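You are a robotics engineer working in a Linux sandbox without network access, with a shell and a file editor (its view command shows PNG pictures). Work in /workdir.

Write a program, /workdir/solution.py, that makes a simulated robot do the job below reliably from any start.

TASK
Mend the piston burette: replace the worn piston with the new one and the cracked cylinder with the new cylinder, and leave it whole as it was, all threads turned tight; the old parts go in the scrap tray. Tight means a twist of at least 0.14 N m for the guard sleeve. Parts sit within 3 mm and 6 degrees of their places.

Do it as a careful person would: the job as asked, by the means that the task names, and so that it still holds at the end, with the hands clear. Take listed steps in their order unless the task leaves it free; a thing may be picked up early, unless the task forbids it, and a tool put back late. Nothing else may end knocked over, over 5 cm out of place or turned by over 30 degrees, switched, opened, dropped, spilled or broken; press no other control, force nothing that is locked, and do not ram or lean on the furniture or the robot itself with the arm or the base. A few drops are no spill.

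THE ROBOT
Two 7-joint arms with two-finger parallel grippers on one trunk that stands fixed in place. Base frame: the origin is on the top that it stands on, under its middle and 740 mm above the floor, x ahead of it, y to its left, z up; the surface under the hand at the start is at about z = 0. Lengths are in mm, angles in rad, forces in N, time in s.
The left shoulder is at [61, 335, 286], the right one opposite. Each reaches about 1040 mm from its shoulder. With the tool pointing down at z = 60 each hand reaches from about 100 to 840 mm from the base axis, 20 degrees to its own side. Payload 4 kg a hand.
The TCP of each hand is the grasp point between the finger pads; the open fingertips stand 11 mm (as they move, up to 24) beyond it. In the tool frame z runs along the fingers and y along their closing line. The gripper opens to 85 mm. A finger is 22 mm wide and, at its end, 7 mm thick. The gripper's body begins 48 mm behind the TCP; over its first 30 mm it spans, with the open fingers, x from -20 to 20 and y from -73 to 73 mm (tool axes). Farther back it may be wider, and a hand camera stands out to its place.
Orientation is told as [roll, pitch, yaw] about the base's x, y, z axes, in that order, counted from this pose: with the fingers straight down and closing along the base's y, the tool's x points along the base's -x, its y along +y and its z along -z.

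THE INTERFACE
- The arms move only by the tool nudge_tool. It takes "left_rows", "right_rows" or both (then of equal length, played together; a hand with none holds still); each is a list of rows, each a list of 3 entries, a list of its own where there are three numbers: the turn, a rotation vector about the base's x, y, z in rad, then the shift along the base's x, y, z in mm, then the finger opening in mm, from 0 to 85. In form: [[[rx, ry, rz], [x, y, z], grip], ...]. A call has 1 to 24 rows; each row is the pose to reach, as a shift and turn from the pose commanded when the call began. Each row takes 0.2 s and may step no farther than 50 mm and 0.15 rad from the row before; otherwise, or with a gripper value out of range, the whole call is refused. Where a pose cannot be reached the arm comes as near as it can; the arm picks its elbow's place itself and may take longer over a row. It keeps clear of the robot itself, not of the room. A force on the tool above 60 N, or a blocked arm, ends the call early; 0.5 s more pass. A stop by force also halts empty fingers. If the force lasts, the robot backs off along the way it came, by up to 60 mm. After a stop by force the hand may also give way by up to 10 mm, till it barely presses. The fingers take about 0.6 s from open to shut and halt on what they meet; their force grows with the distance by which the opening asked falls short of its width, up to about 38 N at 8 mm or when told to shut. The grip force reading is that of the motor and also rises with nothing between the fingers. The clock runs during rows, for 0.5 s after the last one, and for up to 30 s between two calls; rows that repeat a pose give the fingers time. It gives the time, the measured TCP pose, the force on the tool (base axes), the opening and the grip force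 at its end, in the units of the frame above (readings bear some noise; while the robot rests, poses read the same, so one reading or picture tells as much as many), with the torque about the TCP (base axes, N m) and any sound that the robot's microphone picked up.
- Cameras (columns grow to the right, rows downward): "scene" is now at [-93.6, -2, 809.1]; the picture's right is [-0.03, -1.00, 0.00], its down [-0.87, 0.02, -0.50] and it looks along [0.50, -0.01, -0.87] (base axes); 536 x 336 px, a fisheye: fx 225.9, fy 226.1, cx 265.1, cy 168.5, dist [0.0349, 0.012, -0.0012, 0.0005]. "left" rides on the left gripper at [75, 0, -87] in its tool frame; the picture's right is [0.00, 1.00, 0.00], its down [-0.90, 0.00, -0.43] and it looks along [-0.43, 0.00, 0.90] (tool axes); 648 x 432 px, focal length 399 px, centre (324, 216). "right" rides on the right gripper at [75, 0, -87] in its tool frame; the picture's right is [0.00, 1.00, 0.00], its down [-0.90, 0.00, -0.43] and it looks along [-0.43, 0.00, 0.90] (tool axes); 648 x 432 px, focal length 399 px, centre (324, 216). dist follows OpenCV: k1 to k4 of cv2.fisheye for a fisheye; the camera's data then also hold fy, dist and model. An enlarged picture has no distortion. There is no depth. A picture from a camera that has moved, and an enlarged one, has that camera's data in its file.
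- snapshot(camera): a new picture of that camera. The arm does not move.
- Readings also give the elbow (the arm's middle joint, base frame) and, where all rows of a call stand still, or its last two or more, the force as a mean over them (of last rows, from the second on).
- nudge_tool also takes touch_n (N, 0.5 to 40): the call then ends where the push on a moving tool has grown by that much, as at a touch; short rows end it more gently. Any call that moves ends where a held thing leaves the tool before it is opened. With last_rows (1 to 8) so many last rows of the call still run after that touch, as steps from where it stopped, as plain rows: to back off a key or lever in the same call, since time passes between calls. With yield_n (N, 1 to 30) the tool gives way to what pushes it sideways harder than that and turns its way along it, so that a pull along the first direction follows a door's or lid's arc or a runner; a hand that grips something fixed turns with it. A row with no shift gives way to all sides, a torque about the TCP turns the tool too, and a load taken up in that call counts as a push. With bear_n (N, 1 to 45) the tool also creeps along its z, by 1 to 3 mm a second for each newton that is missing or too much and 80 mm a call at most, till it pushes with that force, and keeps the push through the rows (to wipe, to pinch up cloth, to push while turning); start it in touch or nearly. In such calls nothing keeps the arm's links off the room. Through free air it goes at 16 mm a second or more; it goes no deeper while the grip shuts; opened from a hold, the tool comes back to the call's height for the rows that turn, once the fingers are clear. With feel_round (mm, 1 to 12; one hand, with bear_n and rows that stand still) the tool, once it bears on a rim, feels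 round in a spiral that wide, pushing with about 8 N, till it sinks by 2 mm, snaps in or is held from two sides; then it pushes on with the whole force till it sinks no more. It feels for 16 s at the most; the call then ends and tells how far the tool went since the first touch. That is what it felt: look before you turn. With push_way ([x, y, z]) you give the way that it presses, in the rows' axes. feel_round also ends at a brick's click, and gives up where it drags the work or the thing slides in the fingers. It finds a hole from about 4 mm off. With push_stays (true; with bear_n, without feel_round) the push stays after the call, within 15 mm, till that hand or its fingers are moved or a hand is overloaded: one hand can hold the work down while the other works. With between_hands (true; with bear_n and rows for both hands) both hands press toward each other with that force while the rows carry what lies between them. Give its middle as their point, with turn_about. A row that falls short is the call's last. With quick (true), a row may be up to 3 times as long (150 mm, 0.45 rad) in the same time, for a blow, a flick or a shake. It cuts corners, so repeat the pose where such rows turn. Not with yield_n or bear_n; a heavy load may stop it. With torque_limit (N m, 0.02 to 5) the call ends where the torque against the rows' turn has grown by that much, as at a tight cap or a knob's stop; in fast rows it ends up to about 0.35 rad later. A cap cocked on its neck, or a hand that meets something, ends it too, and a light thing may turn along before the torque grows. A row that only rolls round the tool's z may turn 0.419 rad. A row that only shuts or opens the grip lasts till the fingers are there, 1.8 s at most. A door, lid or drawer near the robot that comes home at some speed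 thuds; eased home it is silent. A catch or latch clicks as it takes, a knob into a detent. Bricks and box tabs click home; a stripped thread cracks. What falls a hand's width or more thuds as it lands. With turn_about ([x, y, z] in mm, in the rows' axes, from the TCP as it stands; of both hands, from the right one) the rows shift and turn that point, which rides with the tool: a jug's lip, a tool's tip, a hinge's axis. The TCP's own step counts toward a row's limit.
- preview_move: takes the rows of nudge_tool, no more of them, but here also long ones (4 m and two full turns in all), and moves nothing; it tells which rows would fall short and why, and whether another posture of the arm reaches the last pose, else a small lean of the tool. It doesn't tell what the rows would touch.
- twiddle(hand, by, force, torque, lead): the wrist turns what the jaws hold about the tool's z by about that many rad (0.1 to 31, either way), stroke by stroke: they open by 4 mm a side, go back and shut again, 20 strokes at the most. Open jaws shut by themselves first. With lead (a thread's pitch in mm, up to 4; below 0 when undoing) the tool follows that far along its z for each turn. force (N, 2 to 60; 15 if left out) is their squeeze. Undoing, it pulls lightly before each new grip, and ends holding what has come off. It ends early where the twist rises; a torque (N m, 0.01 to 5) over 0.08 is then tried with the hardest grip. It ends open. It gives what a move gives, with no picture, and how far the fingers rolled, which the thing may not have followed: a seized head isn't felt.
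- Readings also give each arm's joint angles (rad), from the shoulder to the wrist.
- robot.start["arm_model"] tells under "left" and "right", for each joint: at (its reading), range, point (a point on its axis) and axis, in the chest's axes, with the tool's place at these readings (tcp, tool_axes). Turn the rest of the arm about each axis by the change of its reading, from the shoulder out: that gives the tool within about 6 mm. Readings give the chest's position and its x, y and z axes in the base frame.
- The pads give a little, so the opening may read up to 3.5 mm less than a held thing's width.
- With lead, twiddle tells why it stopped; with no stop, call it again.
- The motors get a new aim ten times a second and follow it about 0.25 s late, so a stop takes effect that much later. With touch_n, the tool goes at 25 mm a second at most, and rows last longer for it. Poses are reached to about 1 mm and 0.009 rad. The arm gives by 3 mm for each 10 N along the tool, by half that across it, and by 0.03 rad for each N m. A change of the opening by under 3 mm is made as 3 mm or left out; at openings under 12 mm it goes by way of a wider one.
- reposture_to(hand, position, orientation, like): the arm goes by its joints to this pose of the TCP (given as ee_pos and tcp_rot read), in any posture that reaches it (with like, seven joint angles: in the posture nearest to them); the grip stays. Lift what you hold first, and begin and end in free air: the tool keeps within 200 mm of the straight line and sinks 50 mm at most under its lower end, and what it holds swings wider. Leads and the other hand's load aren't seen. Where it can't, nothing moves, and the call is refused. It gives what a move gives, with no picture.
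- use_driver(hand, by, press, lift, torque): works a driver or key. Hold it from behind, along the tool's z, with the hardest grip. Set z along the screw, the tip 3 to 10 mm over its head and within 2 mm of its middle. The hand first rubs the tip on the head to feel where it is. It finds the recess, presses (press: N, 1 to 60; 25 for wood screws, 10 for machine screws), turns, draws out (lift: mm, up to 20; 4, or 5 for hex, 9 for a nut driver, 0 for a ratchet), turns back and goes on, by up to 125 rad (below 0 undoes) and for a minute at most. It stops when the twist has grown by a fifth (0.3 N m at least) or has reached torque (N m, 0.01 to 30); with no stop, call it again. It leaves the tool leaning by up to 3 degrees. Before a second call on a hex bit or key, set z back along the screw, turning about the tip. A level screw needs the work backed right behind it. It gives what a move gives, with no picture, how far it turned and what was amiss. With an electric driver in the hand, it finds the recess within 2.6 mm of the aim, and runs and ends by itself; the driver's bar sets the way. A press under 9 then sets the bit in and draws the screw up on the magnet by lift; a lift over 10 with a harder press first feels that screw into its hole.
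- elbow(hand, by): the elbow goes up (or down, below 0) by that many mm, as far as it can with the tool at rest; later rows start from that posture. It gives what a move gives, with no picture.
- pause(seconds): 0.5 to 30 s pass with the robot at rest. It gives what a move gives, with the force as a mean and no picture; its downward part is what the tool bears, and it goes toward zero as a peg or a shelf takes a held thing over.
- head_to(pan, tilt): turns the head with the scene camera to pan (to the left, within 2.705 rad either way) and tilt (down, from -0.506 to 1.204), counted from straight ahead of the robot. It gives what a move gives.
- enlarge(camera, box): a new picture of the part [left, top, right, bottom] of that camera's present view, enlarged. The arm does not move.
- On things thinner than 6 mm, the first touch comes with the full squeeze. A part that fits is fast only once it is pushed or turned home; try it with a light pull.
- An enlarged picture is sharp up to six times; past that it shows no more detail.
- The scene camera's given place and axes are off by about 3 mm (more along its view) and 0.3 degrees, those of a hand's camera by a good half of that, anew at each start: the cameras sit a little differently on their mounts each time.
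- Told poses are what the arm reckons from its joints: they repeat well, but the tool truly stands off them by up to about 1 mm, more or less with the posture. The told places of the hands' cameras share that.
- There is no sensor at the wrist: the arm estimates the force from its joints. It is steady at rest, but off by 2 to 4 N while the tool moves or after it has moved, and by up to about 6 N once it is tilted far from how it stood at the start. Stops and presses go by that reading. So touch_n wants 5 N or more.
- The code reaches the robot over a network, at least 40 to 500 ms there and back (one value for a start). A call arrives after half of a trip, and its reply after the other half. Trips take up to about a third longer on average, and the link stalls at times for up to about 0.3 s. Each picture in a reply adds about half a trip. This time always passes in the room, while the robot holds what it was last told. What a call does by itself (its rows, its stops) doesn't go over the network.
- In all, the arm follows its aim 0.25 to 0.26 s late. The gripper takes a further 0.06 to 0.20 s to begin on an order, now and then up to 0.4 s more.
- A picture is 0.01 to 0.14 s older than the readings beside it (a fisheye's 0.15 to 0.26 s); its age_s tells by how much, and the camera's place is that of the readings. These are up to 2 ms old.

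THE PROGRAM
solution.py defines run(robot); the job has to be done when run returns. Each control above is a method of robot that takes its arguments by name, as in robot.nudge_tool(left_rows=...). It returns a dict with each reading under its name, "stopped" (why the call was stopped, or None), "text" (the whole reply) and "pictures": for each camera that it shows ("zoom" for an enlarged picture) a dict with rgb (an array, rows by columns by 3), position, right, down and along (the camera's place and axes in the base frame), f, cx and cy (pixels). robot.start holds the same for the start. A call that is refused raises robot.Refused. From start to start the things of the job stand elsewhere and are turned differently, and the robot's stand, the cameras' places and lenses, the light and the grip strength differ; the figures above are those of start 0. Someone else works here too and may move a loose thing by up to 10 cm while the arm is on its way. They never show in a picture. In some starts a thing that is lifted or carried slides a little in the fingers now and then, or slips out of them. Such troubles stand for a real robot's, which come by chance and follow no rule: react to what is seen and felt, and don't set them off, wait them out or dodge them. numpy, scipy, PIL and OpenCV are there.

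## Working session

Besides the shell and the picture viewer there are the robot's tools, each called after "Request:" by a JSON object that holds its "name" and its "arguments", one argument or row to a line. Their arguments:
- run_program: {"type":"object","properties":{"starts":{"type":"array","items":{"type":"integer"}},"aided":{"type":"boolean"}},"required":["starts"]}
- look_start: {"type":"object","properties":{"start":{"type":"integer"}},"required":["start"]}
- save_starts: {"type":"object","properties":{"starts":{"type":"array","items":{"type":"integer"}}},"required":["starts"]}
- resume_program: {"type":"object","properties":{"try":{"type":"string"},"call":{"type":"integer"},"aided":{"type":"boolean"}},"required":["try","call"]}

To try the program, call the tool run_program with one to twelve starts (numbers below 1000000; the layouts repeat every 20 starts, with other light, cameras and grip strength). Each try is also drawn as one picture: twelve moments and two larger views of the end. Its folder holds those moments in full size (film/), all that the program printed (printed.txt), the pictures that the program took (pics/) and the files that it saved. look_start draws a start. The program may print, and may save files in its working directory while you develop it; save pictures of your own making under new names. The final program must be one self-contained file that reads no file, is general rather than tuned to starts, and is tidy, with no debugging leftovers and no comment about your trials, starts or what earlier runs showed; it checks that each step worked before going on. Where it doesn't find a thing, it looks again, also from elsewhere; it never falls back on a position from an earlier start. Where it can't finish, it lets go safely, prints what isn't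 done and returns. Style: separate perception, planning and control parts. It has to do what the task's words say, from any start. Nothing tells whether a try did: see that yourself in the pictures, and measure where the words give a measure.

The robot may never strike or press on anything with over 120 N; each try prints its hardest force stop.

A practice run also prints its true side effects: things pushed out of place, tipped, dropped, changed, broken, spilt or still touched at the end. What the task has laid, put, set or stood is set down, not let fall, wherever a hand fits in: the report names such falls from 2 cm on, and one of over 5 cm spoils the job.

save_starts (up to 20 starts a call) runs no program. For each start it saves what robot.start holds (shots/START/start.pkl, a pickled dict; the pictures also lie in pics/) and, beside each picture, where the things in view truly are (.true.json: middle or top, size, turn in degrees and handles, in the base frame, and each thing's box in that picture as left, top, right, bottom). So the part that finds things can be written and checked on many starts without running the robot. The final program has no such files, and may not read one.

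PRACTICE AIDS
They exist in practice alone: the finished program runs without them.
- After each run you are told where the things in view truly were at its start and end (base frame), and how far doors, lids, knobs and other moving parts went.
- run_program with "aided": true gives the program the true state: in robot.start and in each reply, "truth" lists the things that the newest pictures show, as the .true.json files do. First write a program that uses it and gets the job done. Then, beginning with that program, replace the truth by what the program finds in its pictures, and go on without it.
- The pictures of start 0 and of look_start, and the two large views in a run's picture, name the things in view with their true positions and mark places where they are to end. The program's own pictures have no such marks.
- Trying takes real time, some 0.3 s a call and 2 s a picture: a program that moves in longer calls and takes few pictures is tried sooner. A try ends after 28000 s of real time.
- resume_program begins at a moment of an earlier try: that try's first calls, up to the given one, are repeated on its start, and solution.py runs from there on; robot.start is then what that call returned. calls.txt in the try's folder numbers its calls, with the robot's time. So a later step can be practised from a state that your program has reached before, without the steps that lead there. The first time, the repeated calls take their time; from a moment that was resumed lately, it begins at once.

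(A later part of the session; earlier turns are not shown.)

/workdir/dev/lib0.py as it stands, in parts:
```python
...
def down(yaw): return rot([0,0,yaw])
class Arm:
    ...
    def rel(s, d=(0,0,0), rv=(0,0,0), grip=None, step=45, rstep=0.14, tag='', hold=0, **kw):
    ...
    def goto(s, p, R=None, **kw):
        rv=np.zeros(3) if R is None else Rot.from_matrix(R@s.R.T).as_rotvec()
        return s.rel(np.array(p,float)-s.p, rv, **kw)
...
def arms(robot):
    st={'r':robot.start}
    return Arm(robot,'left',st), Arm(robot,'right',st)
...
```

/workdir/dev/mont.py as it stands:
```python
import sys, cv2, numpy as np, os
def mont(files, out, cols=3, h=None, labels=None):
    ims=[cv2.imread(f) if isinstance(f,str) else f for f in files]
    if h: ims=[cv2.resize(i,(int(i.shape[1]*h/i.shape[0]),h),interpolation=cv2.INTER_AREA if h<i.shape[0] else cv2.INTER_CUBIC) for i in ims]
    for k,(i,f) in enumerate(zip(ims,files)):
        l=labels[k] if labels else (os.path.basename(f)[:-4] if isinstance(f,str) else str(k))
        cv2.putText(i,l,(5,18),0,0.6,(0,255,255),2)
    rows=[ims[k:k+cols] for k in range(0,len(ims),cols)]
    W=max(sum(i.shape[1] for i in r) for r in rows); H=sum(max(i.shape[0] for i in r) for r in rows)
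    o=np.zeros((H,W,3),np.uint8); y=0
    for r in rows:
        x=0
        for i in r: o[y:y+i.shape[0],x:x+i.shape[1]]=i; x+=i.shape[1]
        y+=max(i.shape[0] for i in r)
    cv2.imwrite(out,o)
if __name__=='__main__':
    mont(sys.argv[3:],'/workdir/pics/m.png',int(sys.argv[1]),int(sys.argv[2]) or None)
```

```bash
cd /workdir; d=$(ls -d runs/* | tail -1); cat $d/printed.txt | sed 's/turn t [0-9.]* //' | head -40 | cut -c1-150; tail -n 1 $d/calls.txt
```

```text
 t 442.1 [208.0, -0.4, 131.7] [-0.004, 0.0, 0.513] F [-1.2, 0.3, -2.0] M [-0.1, -0.11, 0.18] w 70.0 gf 0.1 j7 1.801  []
 t 445.3 [207.8, -0.1, 130.0] [0.0, -0.007, 2.203] F [-0.1, 1.5, -2.7] M [-0.34, 0.23, 0.22] w 70.0 gf 0.2 j7 3.061  []
 t 446.1 [207.7, 0.1, 129.9] [-0.002, 0.007, 2.201] F [0.8, 0.7, -2.2] M [-0.14, 0.36, 0.23] w 70.0 gf 0.1 j7 3.056  []
 t 447.6 [207.8, 0.2, 130.0] [-0.002, 0.007, 2.201] F [1.2, 1.1, -1.9] M [-0.16, 0.35, 0.22] w 49.5 gf 31.7 j7 3.056  []
[207.8, 0.2, 130.0] [-0.002, 0.007, 2.06] F [0.3, 1.4, -2.0] M [-0.3, 0.22, 0.13] w 49.5 gf 31.4 j7 2.932  []
     guard sleeve [208.0, 0.0, 93.0] 161.0 0 [48.0, 138.0]
[207.9, 0.2, 129.9] [-0.002, 0.007, 1.916] F [1.3, 1.0, -1.9] M [-0.17, 0.31, -0.02] w 49.5 gf 31.1 j7 2.808  []
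[208.0, 0.3, 129.9] [-0.002, 0.007, 1.78] F [0.8, 0.1, -0.5] M [0.02, 0.24, -0.01] w 49.5 gf 30.3 j7 2.691  []
[208.1, 0.3, 129.9] [-0.002, 0.007, 1.639] F [0.5, 0.8, -1.6] M [-0.1, 0.21, -0.04] w 49.5 gf 31.3 j7 2.56  []
[208.2, 0.3, 129.8] [-0.002, 0.007, 1.498] F [-0.3, 0.7, -0.9] M [-0.22, 0.15, -0.09] w 49.5 gf 30.9 j7 2.442  []
[208.2, 0.3, 129.8] [-0.002, 0.007, 1.359] F [-1.0, 0.1, -2.5] M [-0.09, -0.07, -0.06] w 49.5 gf 31.1 j7 2.325  []
     guard sleeve [208.0, 0.0, 93.0] 121.0 0 [48.0, 137.0]
[208.3, 0.2, 129.7] [-0.002, 0.007, 1.22] F [-0.4, 1.4, -0.8] M [-0.37, 0.04, 0.01] w 49.5 gf 30.8 j7 2.206  []
[208.3, 0.4, 130.0] [-0.002, 0.007, 1.081] F [-0.4, 1.3, -1.1] M [-0.36, -0.01, -0.01] w 49.5 gf 31.0 j7 2.089  []
[208.4, 0.4, 129.9] [-0.002, 0.007, 0.937] F [1.4, -0.7, -0.4] M [0.01, 0.42, 0.03] w 49.5 gf 30.9 j7 1.97  []
[208.4, 0.3, 129.9] [-0.002, 0.007, 0.796] F [0.4, 1.4, -1.9] M [-0.24, 0.24, 0.03] w 49.5 gf 31.0 j7 1.855  []
[208.5, 0.2, 129.9] [-0.002, 0.007, 0.663] F [0.1, -0.5, -1.3] M [-0.02, 0.24, -0.16] w 49.5 gf 31.0 j7 1.738  []
     guard sleeve [208.0, 0.0, 92.0] 82.0 0 [48.0, 137.0]
[208.5, 0.2, 129.8] [-0.002, 0.007, 0.518] F [0.9, 0.2, -1.4] M [0.06, 0.15, -0.08] w 49.5 gf 31.1 j7 1.621  []
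[208.6, 0.1, 129.8] [-0.002, 0.007, 0.381] F [-0.3, 0.4, -0.7] M [-0.07, -0.15, -0.02] w 49.5 gf 30.8 j7 1.51  []
[208.6, 0.0, 129.7] [-0.002, 0.007, 0.237] F [3.2, 1.3, -0.8] M [-0.18, 0.06, 0.13] w 49.5 gf 31.5 j7 1.395  []
[208.6, -0.1, 129.7] [-0.002, 0.007, 0.098] F [3.7, 0.8, -0.7] M [-0.15, 0.25, 0.2] w 49.5 gf 30.7 j7 1.285  []
[208.6, -0.2, 129.4] [-0.002, 0.007, -0.042] F [4.8, -0.7, 0.1] M [-0.17, 0.31, 0.08] w 49.5 gf 30.3 j7 1.175  []
     guard sleeve [208.0, 0.0, 92.0] 41.0 0 [48.0, 137.0]
[208.6, -0.2, 129.4] [-0.002, 0.007, -0.183] F [2.9, -0.2, -1.0] M [-0.02, 0.1, 0.04] w 49.5 gf 30.5 j7 1.063  []
[208.6, -0.3, 129.4] [-0.003, 0.007, -0.321] F [0.3, -2.6, -0.7] M [-0.01, -0.02, 0.11] w 49.5 gf 30.7 j7 0.956  []
[208.5, -0.3, 129.3] [-0.002, 0.007, -0.456] F [-0.2, -1.3, -0.4] M [-0.23, -0.1, 0.18] w 49.5 gf 31.2 j7 0.852  []
[208.5, -0.4, 129.3] [-0.002, 0.007, -0.601] F [2.2, -2.5, -1.2] M [-0.05, 0.25, 0.14] w 49.5 gf 31.3 j7 0.738  []
[208.4, -0.5, 129.2] [-0.002, 0.007, -0.744] F [1.9, -1.3, -2.3] M [-0.17, 0.35, 0.24] w 49.5 gf 30.8 j7 0.616  []
     guard sleeve [208.0, 0.0, 92.0] 1.0 0 [47.0, 137.0]
[208.4, -0.5, 129.2] [-0.002, 0.007, -0.88] F [1.3, -4.2, -1.1] M [0.05, 0.25, 0.07] w 49.5 gf 30.8 j7 0.511  []
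[208.3, -0.6, 129.1] [-0.002, 0.005, -1.021] F [1.7, -2.2, -0.6] M [-0.15, 0.47, 0.07] w 49.5 gf 30.9 j7 0.4  []
[208.2, -0.6, 129.1] [-0.002, 0.005, -1.157] F [1.9, -1.7, -0.3] M [-0.38, 0.39, 0.12] w 49.5 gf 31.1 j7 0.293  []
[208.2, -0.7, 129.1] [-0.002, 0.005, -1.298] F [0.8, 0.0, -1.3] M [-0.56, 0.16, 0.17] w 49.5 gf 31.5 j7 0.182  []
[208.1, -0.7, 129.0] [-0.002, 0.005, -1.436] F [1.1, -3.2, -1.5] M [-0.08, 0.21, 0.24] w 49.5 gf 31.0 j7 0.073  []
     guard sleeve [208.0, 0.0, 92.0] -39.0 0 [47.0, 137.0]
[208.0, -0.7, 129.0] [-0.002, 0.005, -1.576] F [1.6, -2.5, -0.7] M [-0.2, 0.3, 0.26] w 49.5 gf 31.2 j7 -0.038  []
[208.1, 0.7, 129.2] [-0.003, 0.007, -1.702] F [1.1, 2.7, -2.1] M [-0.21, 0.14, 0.58] w 49.5 gf 30.7 j7 -0.14  []
     guard sleeve [208.0, 0.0, 92.0] -50.0 0 [47.0, 136.0]
[208.2, 0.1, 129.4] [-0.003, 0.006, -1.848] F [1.7, 0.6, -2.9] M [-0.03, 0.24, 0.25] w 48.8 gf 36.2 j7 -0.255  []
258 502.5 s enlarge
```

```bash
cd /workdir; cat > dev/ortho.py <<'EOF'
import pickle, numpy as np, cv2, sys
sys.path.insert(0,'/workdir/dev')
from mont import mont
def proj(c,P):
    d=P-c['position']; x=d@c['right']; y=d@c['down']; z=d@c['along']
    if c.get('model')=='fisheye':
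        r=np.hypot(x,y); th=np.arctan2(r,z); k=c['dist']
        td=th*(1+k[0]*th**2+k[1]*th**4+k[2]*th**6+k[3]*th**8)
        return c['cx']+c['f']*td*x/r, c['cy']+c['fy']*td*y/r
    return c['cx']+c['f']*x/z, c['cy']+c['f']*y/z
ims=[];labs=[]
for i in [0,13,3,4,19,11]:
    s=pickle.load(open(f'shots/{i}/start.pkl','rb')); c=s['pictures']['scene']
    xs=np.arange(1000,-300,-2.5); ys=np.arange(900,-700,-2.5)
    X,Y=np.meshgrid(xs,ys,indexing='ij'); P=np.stack([X,Y,0*X],-1)
    u,v=proj(c,P); o=cv2.remap(c['rgb'][...,::-1].copy(),u.astype('f4'),v.astype('f4'),cv2.INTER_LINEAR)
    for x in range(-200,1000,200): r=int((1000-x)/2.5); cv2.line(o,(0,r),(640,r),(0,200,0),1); cv2.putText(o,str(x),(2,r-2),0,0.4,(0,255,0),1)
    for y in range(-600,900,200): r=int((900-y)/2.5); cv2.line(o,(r,0),(r,520),(0,200,0),1); cv2.putText(o,str(y),(r+2,510),0,0.4,(0,255,0),1)
    ims.append(o); labs.append(str(i))
mont(ims,'pics/m.png',3,None,labs)
for i in range(20):
    s=pickle.load(open(f'shots/{i}/start.pkl','rb')); print(i,s['left_elbow'],s['left_joint angles'],s['right_elbow'],s['right_joint angles']) if i in(0,4,10,19) else 0
EOF
python3 dev/ortho.py
```

```text
0 [226.2, 301.8, 670.9] [0.206, 0.421, -0.52, 1.417, 0.209, 1.358, 2.41] [248.9, -461.9, 638.0] [-0.569, 0.595, -1.304, 1.457, 0.571, 1.517, 2.424]
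4 [181.9, 353.9, 688.0] [-0.136, 0.309, -0.785, 1.389, 0.218, 1.531, 2.505] [182.0, -385.2, 685.2] [-0.363, 0.335, -1.019, 1.552, 0.288, 1.414, 2.466]
10 [140.8, 344.9, 699.0] [-0.11, 0.188, 0.513, 1.676, -0.096, 1.302, -2.499] [168.9, -196.9, 670.1] [0.913, 0.421, 0.077, 1.147, -0.031, 1.576, 2.299]
19 [173.0, 343.9, 691.0] [-0.07, 0.281, -0.658, 1.456, 0.171, 1.463, 2.555] [249.0, -452.9, 641.0] [-0.536, 0.579, -1.199, 1.532, 0.545, 1.401, 2.442]
```

View /workdir/pics/m.png

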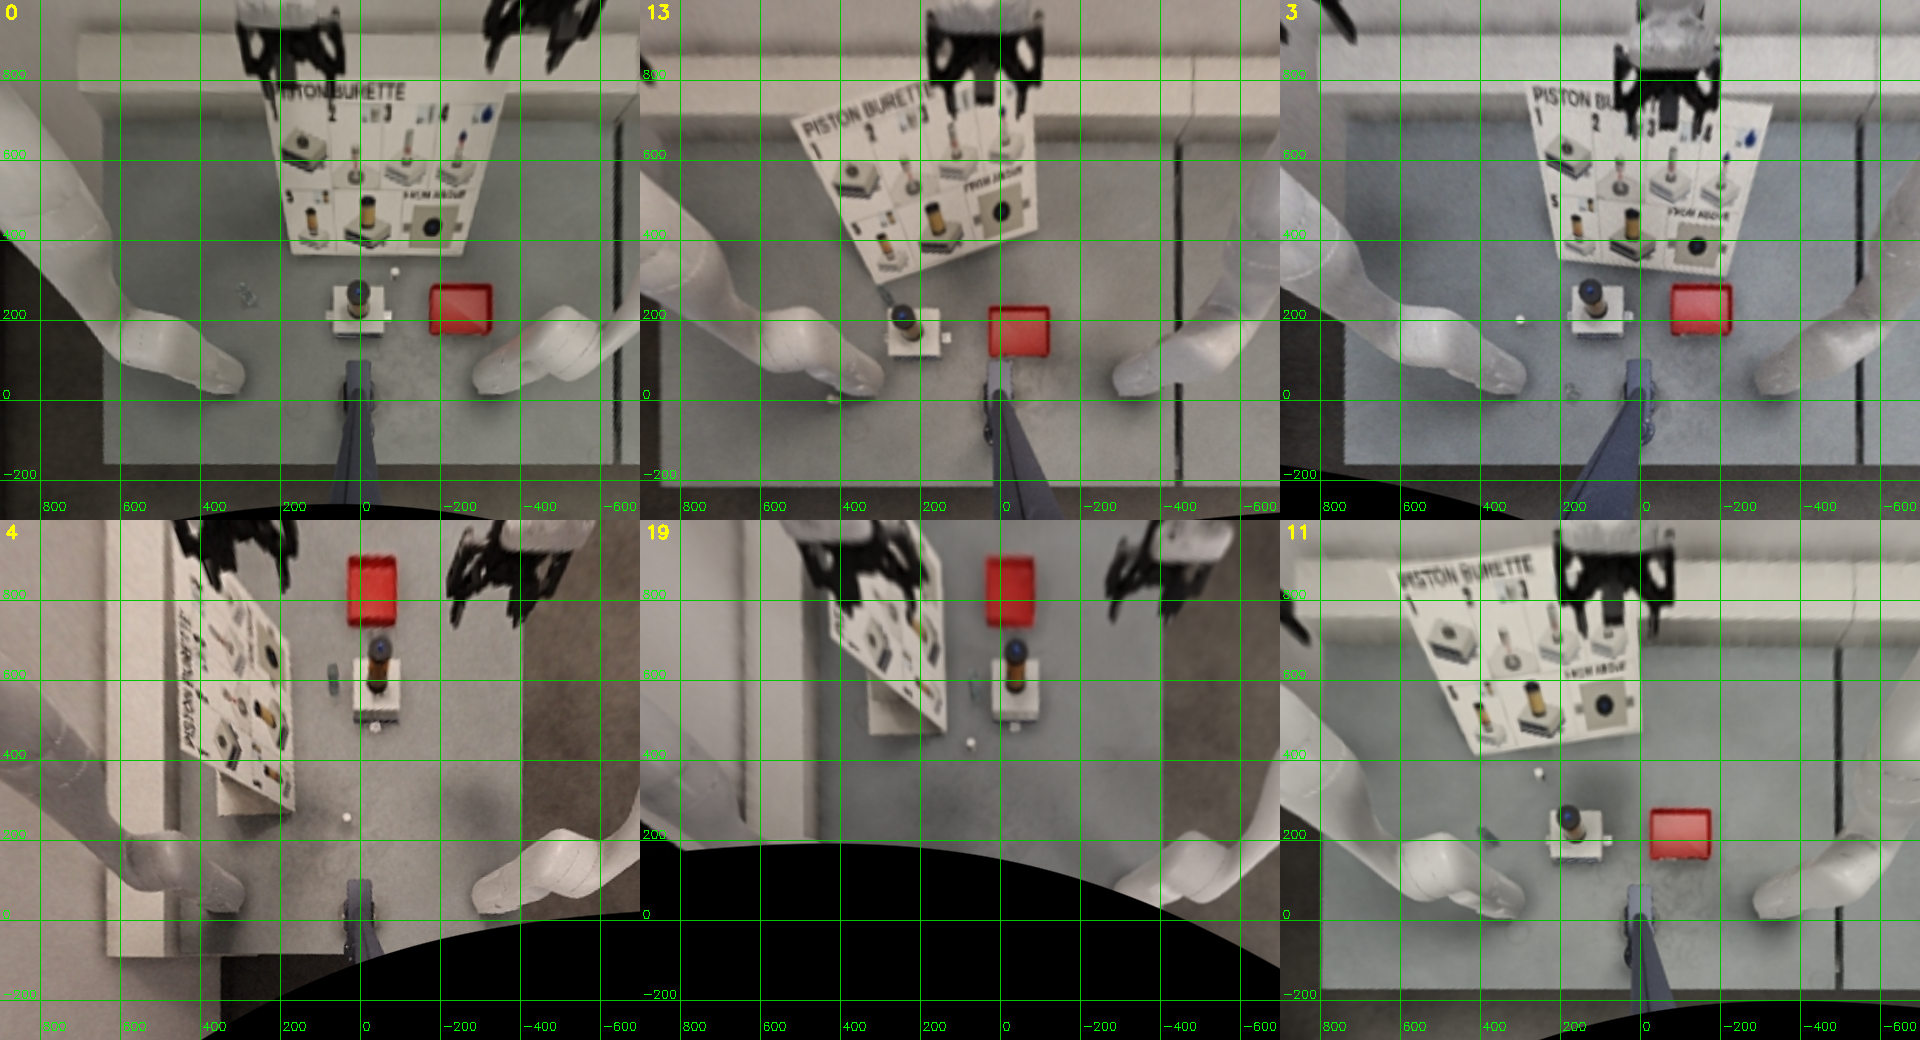

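```bash
cd /workdir; sed -n 76,84p runs/010_start0/calls.txt | tr '\n' ';'; cat > dev/t1.py <<'EOF'
def run(robot):
    L,R=arms(robot)
    import io,contextlib
    for dx,dy in [(0,1),(0,2),(0,3),(0,-1.5),(0,-2.5),(1.5,0),(2.5,0),(-1.5,0),(-2.5,0),(0,4)]:
        with contextlib.redirect_stdout(io.StringIO()):
            L.goto([208+dx,dy,108],down(0.0))
            L.goto([208+dx,dy,106],down(0.0))
            p0=L.p
            t=[t for t in robot.snapshot(camera='left')['truth'] if t['name']=='new piston']
            L.rel([0,0,-20],step=1,touch_n=10)
            p1=L.p; f=L.r['left_force']
            L.rel([0,0,106-p1[2]],step=5)
        print((dx,dy),p0,t and t[0]['centre'],'->',p1,f)
EOF
cat dev/lib0.py dev/t1.py > solution.py
```

```text
76 248.7 s enlarge;77 250.0 s nudge_tool;78 251.4 s nudge_tool;79 253.4 s nudge_tool;80 255.4 s nudge_tool;81 256.9 s nudge_tool;82 257.1 s enlarge;83 261.9 s nudge_tool;84 262.0 s enlarge;
```

Request:
{"name": "resume_program", "arguments": {
  "try": "runs/010_start0",
  "call": 82,
  "aided": true
}}

```text
start 0: the program ran to its end; ended at 321 s after 50 calls; force stops 0; side effects: pb piston is still touched; picture: runs/016_start0/film.png
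truly, at the start (base frame, mm): new cylinder middle [246.0, 267.0, 35.0], turned 38.0 degrees; guard sleeve middle [208.0, 0.0, 92.0], turned -90.0 degrees; scrap top [218.0, -250.0, 4.0], turned -90.0 degrees; burette leaflet middle [455.0, -45.0, 133.0], turned -90.0 degrees; scrap tray middle [218.0, -250.0, 14.0], turned -90.0 degrees
truly, at the end (base frame, mm): new piston middle [208.0, 4.0, 91.0], turned -17.0 degrees; new cylinder middle [246.0, 267.0, 35.0], turned 38.0 degrees; valve head middle [290.0, 130.0, 18.0], turned -91.0 degrees; guard sleeve middle [190.0, 159.0, 45.0], turned -51.0 degrees; cracked cylinder middle [218.0, -220.0, 39.0], turned -89.0 degrees; scrap top [218.0, -250.0, 4.0], turned -90.0 degrees; burette leaflet middle [455.0, -45.0, 133.0], turned -90.0 degrees; scrap tray middle [218.0, -250.0, 14.0], turned -90.0 degrees
(0, 1) [2.078e+02 1.000e-01 1.062e+02] [207.0, 1.0, 91.0] -> [ 2.087e+02 -2.000e-01  8.870e+01] [-0.3, 0.5, 6.0]
(0, 2) [208.    1.9 105.6] [207.0, 2.0, 91.0] -> [208.2   0.   88.5] [1.1, -4.1, 6.3]
(0, 3) [208.2   2.9 106.2] [208.0, 3.0, 92.0] -> [208.5   2.7 102.5] [0.0, -0.2, 2.2]
(0, -1.5) [208.2  -0.8 106.2] [208.0, -1.0, 92.0] -> [208.6  -0.6  88.5] [1.2, 1.5, 6.6]
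(0, -2.5) [208.6  -2.5 106. ] [208.0, -2.0, 91.0] -> [208.3  -3.1 102.5] [0.3, -0.2, 1.2]
(1.5, 0) [ 2.098e+02 -2.000e-01  1.066e+02] [209.0, 0.0, 92.0] -> [209.3  -0.6 100.3] [0.6, 0.6, 2.1]
(2.5, 0) [210.6   0.7 106.6] [210.0, 1.0, 92.0] -> [ 2.089e+02 -2.000e-01  8.840e+01] [-2.4, -1.2, 7.4]
(-1.5, 0) [206.4  -0.4 106. ] [206.0, 0.0, 92.0] -> [208.2  -0.3 100.1] [3.0, -1.1, 0.2]
(-2.5, 0) [ 2.058e+02 -2.000e-01  1.053e+02] [205.0, 0.0, 91.0] -> [207.5  -0.3 101. ] [2.8, -0.4, 2.5]
(0, 4) [208.8   3.7 106.5] [208.0, 4.0, 92.0] -> [208.1   3.6 102.5] [-0.2, -0.3, 1.9]
```

```bash
cd /workdir; cat > dev/t1.py <<'EOF'
def run(robot):
    L,R=arms(robot)
    import io,contextlib
    for dx,dy in [(0,1.5),(0,2.5),(0,3.5),(0,-1),(0,-2),(1.5,0),(2.5,0),(-1.5,0),(-2.5,0),(0,4.5)]:
        with contextlib.redirect_stdout(io.StringIO()):
            R.goto([208+dx,dy,159],down(0.8))
            R.goto([208+dx,dy,157],down(0.8))
            p0=R.p
            t=[t for t in robot.snapshot(camera='right')['truth'] if t['name']=='new cylinder']
            R.rel([0,0,-20],step=1,touch_n=10)
            p1=R.p; f=R.r['right_force']
            R.rel([0,0,158-p1[2]],step=5)
        print((dx,dy),p0,t and (t[0]['centre'],t[0]['tilt']),'->',p1,f)
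EOF
cat dev/lib0.py dev/t1.py > solution.py
```

```text
(no output)
```

Request:
{"name": "resume_program", "arguments": {
  "try": "runs/012_start0",
  "call": 103,
  "aided": true
}}

```text
start 0: the program ran to its end; ended at 358 s after 50 calls; force stops 0; side effects: pb cylinder is still touched; picture: runs/017_start0/film.png
truly, at the start (base frame, mm): new cylinder middle [246.0, 267.0, 35.0], turned 38.0 degrees; guard sleeve middle [208.0, 0.0, 92.0], turned -90.0 degrees; scrap top [218.0, -250.0, 4.0], turned -90.0 degrees; burette leaflet middle [455.0, -45.0, 133.0], turned -90.0 degrees; scrap tray middle [218.0, -250.0, 14.0], turned -90.0 degrees
truly, at the end (base frame, mm): new piston middle [208.0, 0.0, 74.0], turned -11.0 degrees; new cylinder middle [208.0, 5.0, 128.0], turned 37.0 degrees; valve head middle [290.0, 130.0, 18.0], turned -91.0 degrees; guard sleeve middle [190.0, 159.0, 45.0], turned -51.0 degrees; cracked cylinder middle [218.0, -220.0, 39.0], turned -89.0 degrees; scrap top [218.0, -250.0, 4.0], turned -90.0 degrees; burette leaflet middle [455.0, -45.0, 133.0], turned -90.0 degrees; scrap tray middle [218.0, -250.0, 14.0], turned -90.0 degrees
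(0, 1.5) [208.2   1.3 156.1] ([208.0, 2.0, 126.0], 0) -> [208.1   1.3 137.2] [0.6, -1.6, -1.7]
(0, 2.5) [208.7   2.7 156.9] ([209.0, 3.0, 127.0], 0) -> [208.4   3.5 152.2] [-0.3, 0.8, -1.0]
(0, 3.5) [208.5   3.6 156.6] ([208.0, 4.0, 127.0], 0) -> [208.4   4.2 151.9] [0.5, 0.4, -0.7]
(0, -1) [207.7  -0.6 157.4] ([208.0, 0.0, 127.0], 1) -> [207.6  -0.7 137.5] [0.0, 1.2, -1.4]
(0, -2) [207.9  -2.  157. ] ([208.0, -2.0, 127.0], 0) -> [207.8  -1.4 136.7] [1.8, 4.5, -0.5]
(1.5, 0) [209.7   0.7 156.8] ([210.0, 1.0, 127.0], 1) -> [ 2.090e+02 -1.000e-01  1.372e+02] [-1.0, -0.1, -2.3]
(2.5, 0) [209.9   0.3 156.9] ([210.0, 1.0, 127.0], 0) -> [209.5   0.  137.5] [-3.1, -1.0, -1.3]
(-1.5, 0) [2.065e+02 2.000e-01 1.564e+02] ([206.0, 1.0, 126.0], 0) -> [207.   -0.3 137. ] [3.8, 0.7, -0.8]
(-2.5, 0) [ 2.063e+02 -2.000e-01  1.572e+02] ([206.0, 0.0, 127.0], 1) -> [206.3  -0.3 137.9] [3.2, 0.1, -0.8]
(0, 4.5) [208.1   4.5 157. ] ([208.0, 5.0, 127.0], 1) -> [208.3   5.4 152.1] [1.4, 0.9, -0.9]
```

```bash
mkdir -p /workdir/src; cd /workdir; cat > src/a_geometry.py <<'EOF'
"""Mend a piston burette with a two-armed robot.

The guard sleeve is unscrewed, the valve head is set aside, the cracked cylinder and the worn
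piston go into the scrap tray, and the burette is built up again with the new parts.

Parts of this file: geometry, perception, planning, control, and the job itself.
Lengths are in mm, angles in rad, forces in N, all in the base frame unless stated otherwise.
"""
from dataclasses import dataclass, field, replace

import cv2
import numpy as np
from scipy import ndimage
from scipy.optimize import least_squares
from scipy.spatial.transform import Rotation

# ======================================================================================
# Geometry
# ======================================================================================

UP = np.array([0.0, 0.0, 1.0])
TOOL_DOWN = np.diag([-1.0, 1.0, -1.0])


class Failure(Exception):
    """A step cannot be done."""


def unit(vectors):
    return vectors / np.maximum(np.linalg.norm(vectors, axis=-1, keepdims=True), 1e-9)


def wrap(angle):
    return (angle + np.pi) % (2 * np.pi) - np.pi


def level(heading):
    """Horizontal unit vectors."""
    return np.stack([np.cos(heading), np.sin(heading), np.zeros_like(heading)], -1)


def at_height(point, z):
    return np.array([point[0], point[1], z], float)


def tool_axes(yaw, tilt):
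    """Tool axes (as columns) for a turn about the vertical and a lean about the closing line."""
    yaw, tilt = np.broadcast_arrays(np.asarray(yaw, float), np.asarray(tilt, float))
    ahead, sin, cos = level(yaw), np.sin(tilt)[..., None], np.cos(tilt)[..., None]
    return np.stack([sin * UP - cos * ahead, level(yaw + np.pi / 2), -sin * ahead - cos * UP], -1)


def fingertip(opening):
    """How far the fingertips stand beyond the TCP."""
    return 24.0 - 13.0 * (opening / 85.0) ** 2.5


@dataclass(frozen=True)
class Stance:
    """A pose of the tool whose closing line is level."""
    position: np.ndarray
    yaw: float
    tilt: float = 0.0

    @property
    def axes(self):
        return tool_axes(self.yaw, self.tilt)

    def shifted(self, shift):
        return replace(self, position=self.position + shift)
EOF
cat > dev/log.py <<'EOF'

# ---- development-only wrapper: logs readings and saves pictures with the truth
import pickle as _pickle, time as _time
class _Spy:
    def __init__(s, robot, verbose=True):
        s._r=robot; s.start=robot.start; s.Refused=robot.Refused; s.n=0; s.verbose=verbose; s.truth={}; s.last=robot.start; s.tag=''
        s._note(robot.start)
    def _note(s,r):
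        for t in r.get('truth',[]) or []: s.truth[t['name']]=t
    def __getattr__(s,name):
        fn=getattr(s._r,name)
        def call(**kw):
            s.n+=1
            r=fn(**kw); s._note(r)
            if name in('snapshot','enlarge'):
                p=list(r['pictures'].values())[0]
                meta={k:v for k,v in p.items() if k!='rgb'}
                ok,png=cv2.imencode('.png',np.ascontiguousarray(p['rgb'][...,::-1]))
                _pickle.dump(dict(cam=meta,png=png,kw=kw,truth=r.get('truth'),known=dict(s.truth),tag=s.tag,read={k:v for k,v in s.last.items() if k not in('pictures','text','truth','arm_model')}),open(f'shot{s.n:04d}.pkl','wb'))
                if s.verbose: print(f'  #{s.n} {name} {kw.get("camera")}')
            elif name=='preview_move':
                if s.verbose and 'every row' not in r['text']: print(f'  #{s.n} preview', r['text'][:200])
            else:
                s.last=r
                side=kw.get('hand') or ('left' if 'left_rows' in kw else 'right')
                extra=[l[:170] for l in r['text'].split('\n') if not l.startswith(('left_','right_','chest','head pan','clock','left joints','right joints'))]
                opts={k:v for k,v in kw.items() if not k.endswith('rows') and k!='hand'}
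                n=len(kw.get(side+'_rows',[]))
                if s.verbose: print(f"  #{s.n} {name[:5]} {side[0]}{n} {opts or ''} t{r['clock']} {r[side+'_ee_pos']} {r[side+'_tcp_rot']} F{r[side+'_force']} Mz{r[side+'_moment'][2]} w{r[side+'_gripper_width']} g{r[side+'_grip_force']} j7 {r[side+'_joint angles'][6]} el{[round(v) for v in r[side+'_elbow']]}", *extra)
            return r
        return call
EOF
cat > src/c_planning.py <<'EOF'


# ======================================================================================
# Planning
# ======================================================================================

class Linkage:
    """An arm as upper arm, forearm and hand, with the elbow held as high as it goes."""
    ELBOW_BEND = (0.45, 2.44)
    WRIST_BEND = (0.3, 1.95)
    WRIST_SWING = 1.5
    ROLL = 2.55

    def __init__(self, model, chest):
        points = np.array(model["point"])
        self.shoulder = points[1] + chest
        self.upper = np.linalg.norm(points[3] - points[1])
        self.fore = np.linalg.norm(points[5] - points[3])
        self.hand = np.linalg.norm(np.array(model["tcp"]) - points[5])
        self.roll_sign = np.sign(np.dot(model["axis"][6], model["tool_axes"][2]))

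    def posture(self, position, axes):
        """Elbow, wrist, roll of the last joint, and how far the other joints are from their ends."""
        along = axes[..., 2]
        wrist = position - self.hand * along
        reach = np.linalg.norm(wrist - self.shoulder, axis=-1)
        outward = unit(wrist - self.shoulder)
        upward = unit(UP - outward * outward[..., 2:])
        square = reach ** 2 - self.upper ** 2 - self.fore ** 2
        bend = np.arccos(np.clip(square / (2 * self.upper * self.fore), -1, 1))
        rise = np.arctan2(self.fore * np.sin(bend), self.upper + self.fore * np.cos(bend))[..., None]
        elbow = self.shoulder + self.upper * (np.cos(rise) * outward + np.sin(rise) * upward)
        forearm = unit(wrist - elbow)
        hinge = unit(np.cross(forearm, along))
        wrist_bend = np.arccos(np.clip((forearm * along).sum(-1), -1, 1))
        swing = np.arccos(np.clip((hinge * np.cross(upward, outward)).sum(-1), -1, 1))
        neutral = np.cross(along, hinge)
        roll = np.arctan2(-(neutral * axes[..., 1]).sum(-1), (neutral * axes[..., 0]).sum(-1))
        slack = np.min([bend - self.ELBOW_BEND[0], self.ELBOW_BEND[1] - bend,
                        wrist_bend - self.WRIST_BEND[0], self.WRIST_BEND[1] - wrist_bend,
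                        self.WRIST_SWING - swing], axis=0)
        return elbow, wrist, roll, slack
EOF
cat > dev/t2.py <<'EOF'
def run(robot):
    robot=_Spy(robot)
    L,R=arms(robot)
    for A,sg in((L,1),(R,-1)):
        lk=Linkage(robot.start['arm_model'][A.side],np.array(robot.start['chest position']))
        def rep():
            e,w,roll,sl=lk.posture(A.p,A.R); print(A.side,'model elbow',e.round(),'roll',round(float(roll),2),'actual',lk.roll_sign*A.r[A.side+'_joint angles'][6],'slack',round(float(sl),2))
        A.show=lambda tag='':None
        rep()
        roll=lk.roll_sign*A.r[A.side+'_joint angles'][6]
        A.goto([A.p[0],A.p[1],450])
        A.goto([420,sg*330,560],down(1.7*np.sign(roll)))
        rep()
        A.call('elbow',hand=A.side,by=200); rep()
    robot.head_to(pan=0.0,tilt=1.15)
    s=robot.snapshot(camera='scene')
    robot.enlarge(camera='scene',box=[125,20,405,300])
    for v in (60,135,210):
        for u in (130,205,280):
            robot.enlarge(camera='scene',box=[u-10,v-5,u+85,v+90])
    robot.snapshot(camera='left'); robot.snapshot(camera='right')
    print({k:v.get('centre') for k,v in robot.truth.items()})
EOF
cat dev/lib0.py src/a_geometry.py src/c_planning.py dev/log.py dev/t2.py > solution.py
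```

```text
(no output)
```

Request:
{"name": "run_program", "arguments": {
  "starts": [20,24],
  "aided": true
}}

```text
start 20: the program ran to its end; ended at 14 s after 20 calls; force stops 0; side effects: none; picture: runs/018_start20/film.png
truly, at the start (base frame, mm): new piston middle [307.0, -88.0, 13.0], turned -18.0 degrees; new cylinder middle [246.0, 267.0, 35.0], turned 38.0 degrees; guard sleeve middle [208.0, 0.0, 92.0], turned -90.0 degrees; scrap top [218.0, -250.0, 4.0], turned -90.0 degrees; burette leaflet middle [455.0, -45.0, 133.0], turned -90.0 degrees; scrap tray middle [218.0, -250.0, 14.0], turned -90.0 degrees
truly, at the end (base frame, mm): new cylinder middle [246.0, 267.0, 35.0], turned 38.0 degrees; guard sleeve middle [208.0, 0.0, 92.0], turned -90.0 degrees; scrap top [218.0, -250.0, 4.0], turned -90.0 degrees
left model elbow [178. 266. 684.] roll 2.61 actual 2.482 slack 0.52
  #1 nudge l3  t1.3 [446.6, 108.7, 449.8] [-0.002, -0.002, 0.0] F[0.6, 0.5, 0.1] Mz-0.15 w85.1 g0.0 j7 2.496 el[207, 297, 679]
  #2 nudge l13  t4.2 [425.7, 279.0, 533.1] [-0.007, -0.002, 1.304] F[1.0, 0.6, -1.2] Mz-0.17 w85.1 g0.0 j7 1.696 el[148, 325, 697] left hand out of reach, approached as far as the arm can: row 11 (row 11: joint 6 at its end (1 is at the shoulder); short by 20.0 mm and 0.122 rad)
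left model elbow [148. 322. 697.] roll 1.68 actual 1.696 slack -0.09
  #3 elbow l0 {'by': 200} t5.1 [425.9, 278.9, 532.9] [-0.007, -0.002, 1.304] F[1.0, 0.6, -1.1] Mz-0.17 w85.1 g0.1 j7 1.696 el[149, 325, 697] left hand out of reach, approached as far as the arm can: row 1
left model elbow [148. 322. 697.] roll 1.68 actual 1.696 slack -0.09
right model elbow [  88. -325.  705.] roll -2.88 actual -2.454 slack 0.46
  #4 nudge r2  t6.0 [391.4, -243.0, 450.2] [0.002, -0.005, -0.002] F[-0.7, -0.2, -0.2] Mz0.09 w85.1 g0.0 j7 2.487 el[152, -434, 683]
  #5 nudge r13  t10.1 [413.6, -312.8, 536.4] [0.005, 0.0, -1.374] F[-1.1, -1.2, 0.4] Mz-0.04 w85.1 g0.1 j7 1.717 el[135, -334, 700] right hand out of reach, approached as far as the arm can: row 11 (row 11: joint 6 at its end (1 is at the shoulder); short by 7.0 mm and 0.07 rad)
right model elbow [ 134. -329.  699.] roll -1.71 actual -1.717 slack -0.1
  #6 elbow r0 {'by': 200} t11.0 [413.6, -312.8, 536.3] [0.005, 0.0, -1.374] F[-1.0, -1.4, 0.3] Mz-0.04 w85.1 g0.1 j7 1.717 el[135, -334, 700] right hand out of reach, approached as far as the arm can: row 1
right model elbow [ 134. -329.  699.] roll -1.71 actual -1.717 slack -0.1
  #7 head_ r0 {'pan': 0.0, 'tilt': 1.15} t12.5 [413.6, -312.8, 536.3] [0.005, 0.0, -1.374] F[-1.1, -1.2, 0.4] Mz-0.04 w85.1 g0.1 j7 1.717 el[135, -334, 700]
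  #8 snapshot scene
  #9 enlarge scene
  #10 enlarge scene
  #11 enlarge scene
  #12 enlarge scene
  #13 enlarge scene
  #14 enlarge scene
  #15 enlarge scene
  #16 enlarge scene
  #17 enlarge scene
  #18 enlarge scene
  #19 snapshot left
  #20 snapshot right
{'new piston': [307.0, -88.0, 13.0], 'new cylinder': [246.0, 267.0, 35.0], 'guard sleeve': [208.0, 0.0, 92.0], 'scrap': None, 'burette leaflet': [455.0, -45.0, 133.0], 'scrap tray': [218.0, -250.0, 14.0], 'valve head': [208.0, 0.0, 125.0]}

start 24: the program ran to its end; ended at 12 s after 20 calls; force stops 0; side effects: none; picture: runs/018_start24/film.png
truly, at the start (base frame, mm): new piston middle [243.0, 28.0, 13.0], turned -145.0 degrees; new cylinder middle [567.0, 61.0, 35.0], turned -18.0 degrees; guard sleeve middle [550.0, -42.0, 92.0], turned 0.0 degrees; scrap top [800.0, -32.0, 4.0], turned 0.0 degrees; burette leaflet middle [470.0, 262.0, 133.0], turned 2.0 degrees
truly, at the end (base frame, mm): guard sleeve middle [550.0, -42.0, 92.0], turned 0.0 degrees; scrap top [800.0, -32.0, 4.0], turned 0.0 degrees
left model elbow [ 75. 327. 706.] roll 2.58 actual 2.588 slack 0.4
  #1 nudge l2  t1.0 [339.9, 159.8, 450.2] [-0.002, 0.0, -0.002] F[1.1, 1.0, -0.5] Mz-0.06 w85.3 g0.0 j7 2.587 el[80, 330, 706]
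  #2 nudge l13  t3.7 [405.0, 297.8, 537.1] [0.0, 0.006, 1.372] F[1.1, 0.1, 0.8] Mz-0.06 w85.3 g0.0 j7 1.681 el[128, 330, 701] left hand out of reach, approached as far as the arm can: row 11 (row 11: joint 6 at its end (1 is at the shoulder); short by 9.0 mm and 0.07 rad)
left model elbow [128. 328. 701.] roll 1.66 actual 1.681 slack -0.1
  #3 elbow l0 {'by': 200} t4.5 [404.7, 297.3, 537.2] [-0.002, 0.004, 1.37] F[1.0, -0.1, 0.9] Mz-0.05 w85.3 g0.0 j7 1.682 el[128, 330, 701] left hand out of reach, approached as far as the arm can: row 1
left model elbow [127. 328. 701.] roll 1.66 actual 1.682 slack -0.1
right model elbow [ 137. -302.  698.] roll -2.74 actual -2.538 slack 0.58
  #4 nudge r3  t5.7 [421.9, -183.6, 450.7] [0.002, -0.002, -0.002] F[0.1, -0.4, -0.3] Mz-0.14 w85.3 g0.0 j7 2.56 el[168, -358, 692]
  #5 nudge r13  t9.2 [418.0, -308.0, 541.8] [0.021, 0.007, -1.438] F[0.1, -1.7, 0.7] Mz-0.12 w85.3 g0.1 j7 1.607 el[138, -343, 699] right hand out of reach, approached as far as the arm can: row 12 (row 12: joint 6 at its end (1 is at the shoulder); short by 14.0 mm and 0.14 rad)
right model elbow [ 137. -330.  699.] roll -1.63 actual -1.607 slack -0.1
  #6 elbow r0 {'by': 200} t10.1 [418.1, -307.9, 541.6] [0.021, 0.007, -1.436] F[0.1, -1.8, 0.7] Mz-0.11 w85.3 g0.1 j7 1.607 el[138, -343, 699] right hand out of reach, approached as far as the arm can: row 1
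right model elbow [ 137. -330.  699.] roll -1.63 actual -1.607 slack -0.1
  #7 head_ r0 {'pan': 0.0, 'tilt': 1.15} t11.2 [418.1, -307.9, 541.7] [0.021, 0.007, -1.436] F[0.1, -1.8, 0.7] Mz-0.11 w85.3 g0.1 j7 1.607 el[138, -343, 699]
  #8 snapshot scene
  #9 enlarge scene
  #10 enlarge scene
  #11 enlarge scene
  #12 enlarge scene
  #13 enlarge scene
  #14 enlarge scene
  #15 enlarge scene
  #16 enlarge scene
  #17 enlarge scene
  #18 enlarge scene
  #19 snapshot left
  #20 snapshot right
{'new piston': [243.0, 28.0, 13.0], 'new cylinder': [567.0, 61.0, 35.0], 'guard sleeve': [550.0, -42.0, 92.0], 'scrap': None, 'burette leaflet': [470.0, 262.0, 133.0], 'valve head': [550.0, -42.0, 125.0]}
```

```bash
cd /workdir; d=$(ls -d runs/* | tail -1); ls $d; head -16 $d/printed.txt
```

```text
calls.txt
film
film.png
pics
printed.txt
shot0008.pkl
shot0009.pkl
shot0010.pkl
shot0011.pkl
shot0012.pkl
shot0013.pkl
shot0014.pkl
shot0015.pkl
shot0016.pkl
shot0017.pkl
shot0018.pkl
shot0019.pkl
shot0020.pkl
solution.py
left model elbow [ 75. 327. 706.] roll 2.58 actual 2.588 slack 0.4
  #1 nudge l2  t1.0 [339.9, 159.8, 450.2] [-0.002, 0.0, -0.002] F[1.1, 1.0, -0.5] Mz-0.06 w85.3 g0.0 j7 2.587 el[80, 330, 706]
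  #2 nudge l13  t3.7 [405.0, 297.8, 537.1] [0.0, 0.006, 1.372] F[1.1, 0.1, 0.8] Mz-0.06 w85.3 g0.0 j7 1.681 el[128, 330, 701] left hand out of reach, approached as far as the arm can: row 11 (row 11: joint 6 at its end (1 is at the shoulder); short by 9.0 mm and 0.07 rad)
left model elbow [128. 328. 701.] roll 1.66 actual 1.681 slack -0.1
  #3 elbow l0 {'by': 200} t4.5 [404.7, 297.3, 537.2] [-0.002, 0.004, 1.37] F[1.0, -0.1, 0.9] Mz-0.05 w85.3 g0.0 j7 1.682 el[128, 330, 701] left hand out of reach, approached as far as the arm can: row 1
left model elbow [127. 328. 701.] roll 1.66 actual 1.682 slack -0.1
right model elbow [ 137. -302.  698.] roll -2.74 actual -2.538 slack 0.58
  #4 nudge r3  t5.7 [421.9, -183.6, 450.7] [0.002, -0.002, -0.002] F[0.1, -0.4, -0.3] Mz-0.14 w85.3 g0.0 j7 2.56 el[168, -358, 692]
  #5 nudge r13  t9.2 [418.0, -308.0, 541.8] [0.021, 0.007, -1.438] F[0.1, -1.7, 0.7] Mz-0.12 w85.3 g0.1 j7 1.607 el[138, -343, 699] right hand out of reach, approached as far as the arm can: row 12 (row 12: joint 6 at its end (1 is at the shoulder); short by 14.0 mm and 0.14 rad)
right model elbow [ 137. -330.  699.] roll -1.63 actual -1.607 slack -0.1
  #6 elbow r0 {'by': 200} t10.1 [418.1, -307.9, 541.6] [0.021, 0.007, -1.436] F[0.1, -1.8, 0.7] Mz-0.11 w85.3 g0.1 j7 1.607 el[138, -343, 699] right hand out of reach, approached as far as the arm can: row 1
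right model elbow [ 137. -330.  699.] roll -1.63 actual -1.607 slack -0.1
  #7 head_ r0 {'pan': 0.0, 'tilt': 1.15} t11.2 [418.1, -307.9, 541.7] [0.021, 0.007, -1.436] F[0.1, -1.8, 0.7] Mz-0.11 w85.3 g0.1 j7 1.607 el[138, -343, 699]
  #8 snapshot scene
  #9 enlarge scene
  #10 enlarge scene
```

```bash
cd /workdir; sed -i 's/A.goto(\[420,sg\*330,560\]/A.goto([420,sg*330,470]/; s/robot=_Spy(robot)/robot=_Spy(robot,False)/; s/print(A.side,.model elbow.*$/pass/' dev/t2.py; sed -i "s/print({k:v.get('centre') for k,v in robot.truth.items()})/print(robot.truth.get('new piston',{}).get('centre'))/" dev/t2.py;  cat dev/lib0.py src/a_geometry.py src/c_planning.py dev/log.py dev/t2.py > solution.py
cat > dev/shots.py <<'EOF'
import pickle, glob, cv2, numpy as np, os
def load(f):
    d=pickle.load(open(f,'rb')); d['cam']['rgb']=cv2.imdecode(d['png'],1)[...,::-1].copy(); d['file']=f; return d
def bgr(d): return d['cam']['rgb'][...,::-1].copy()
EOF
```

```text
(no output)
```

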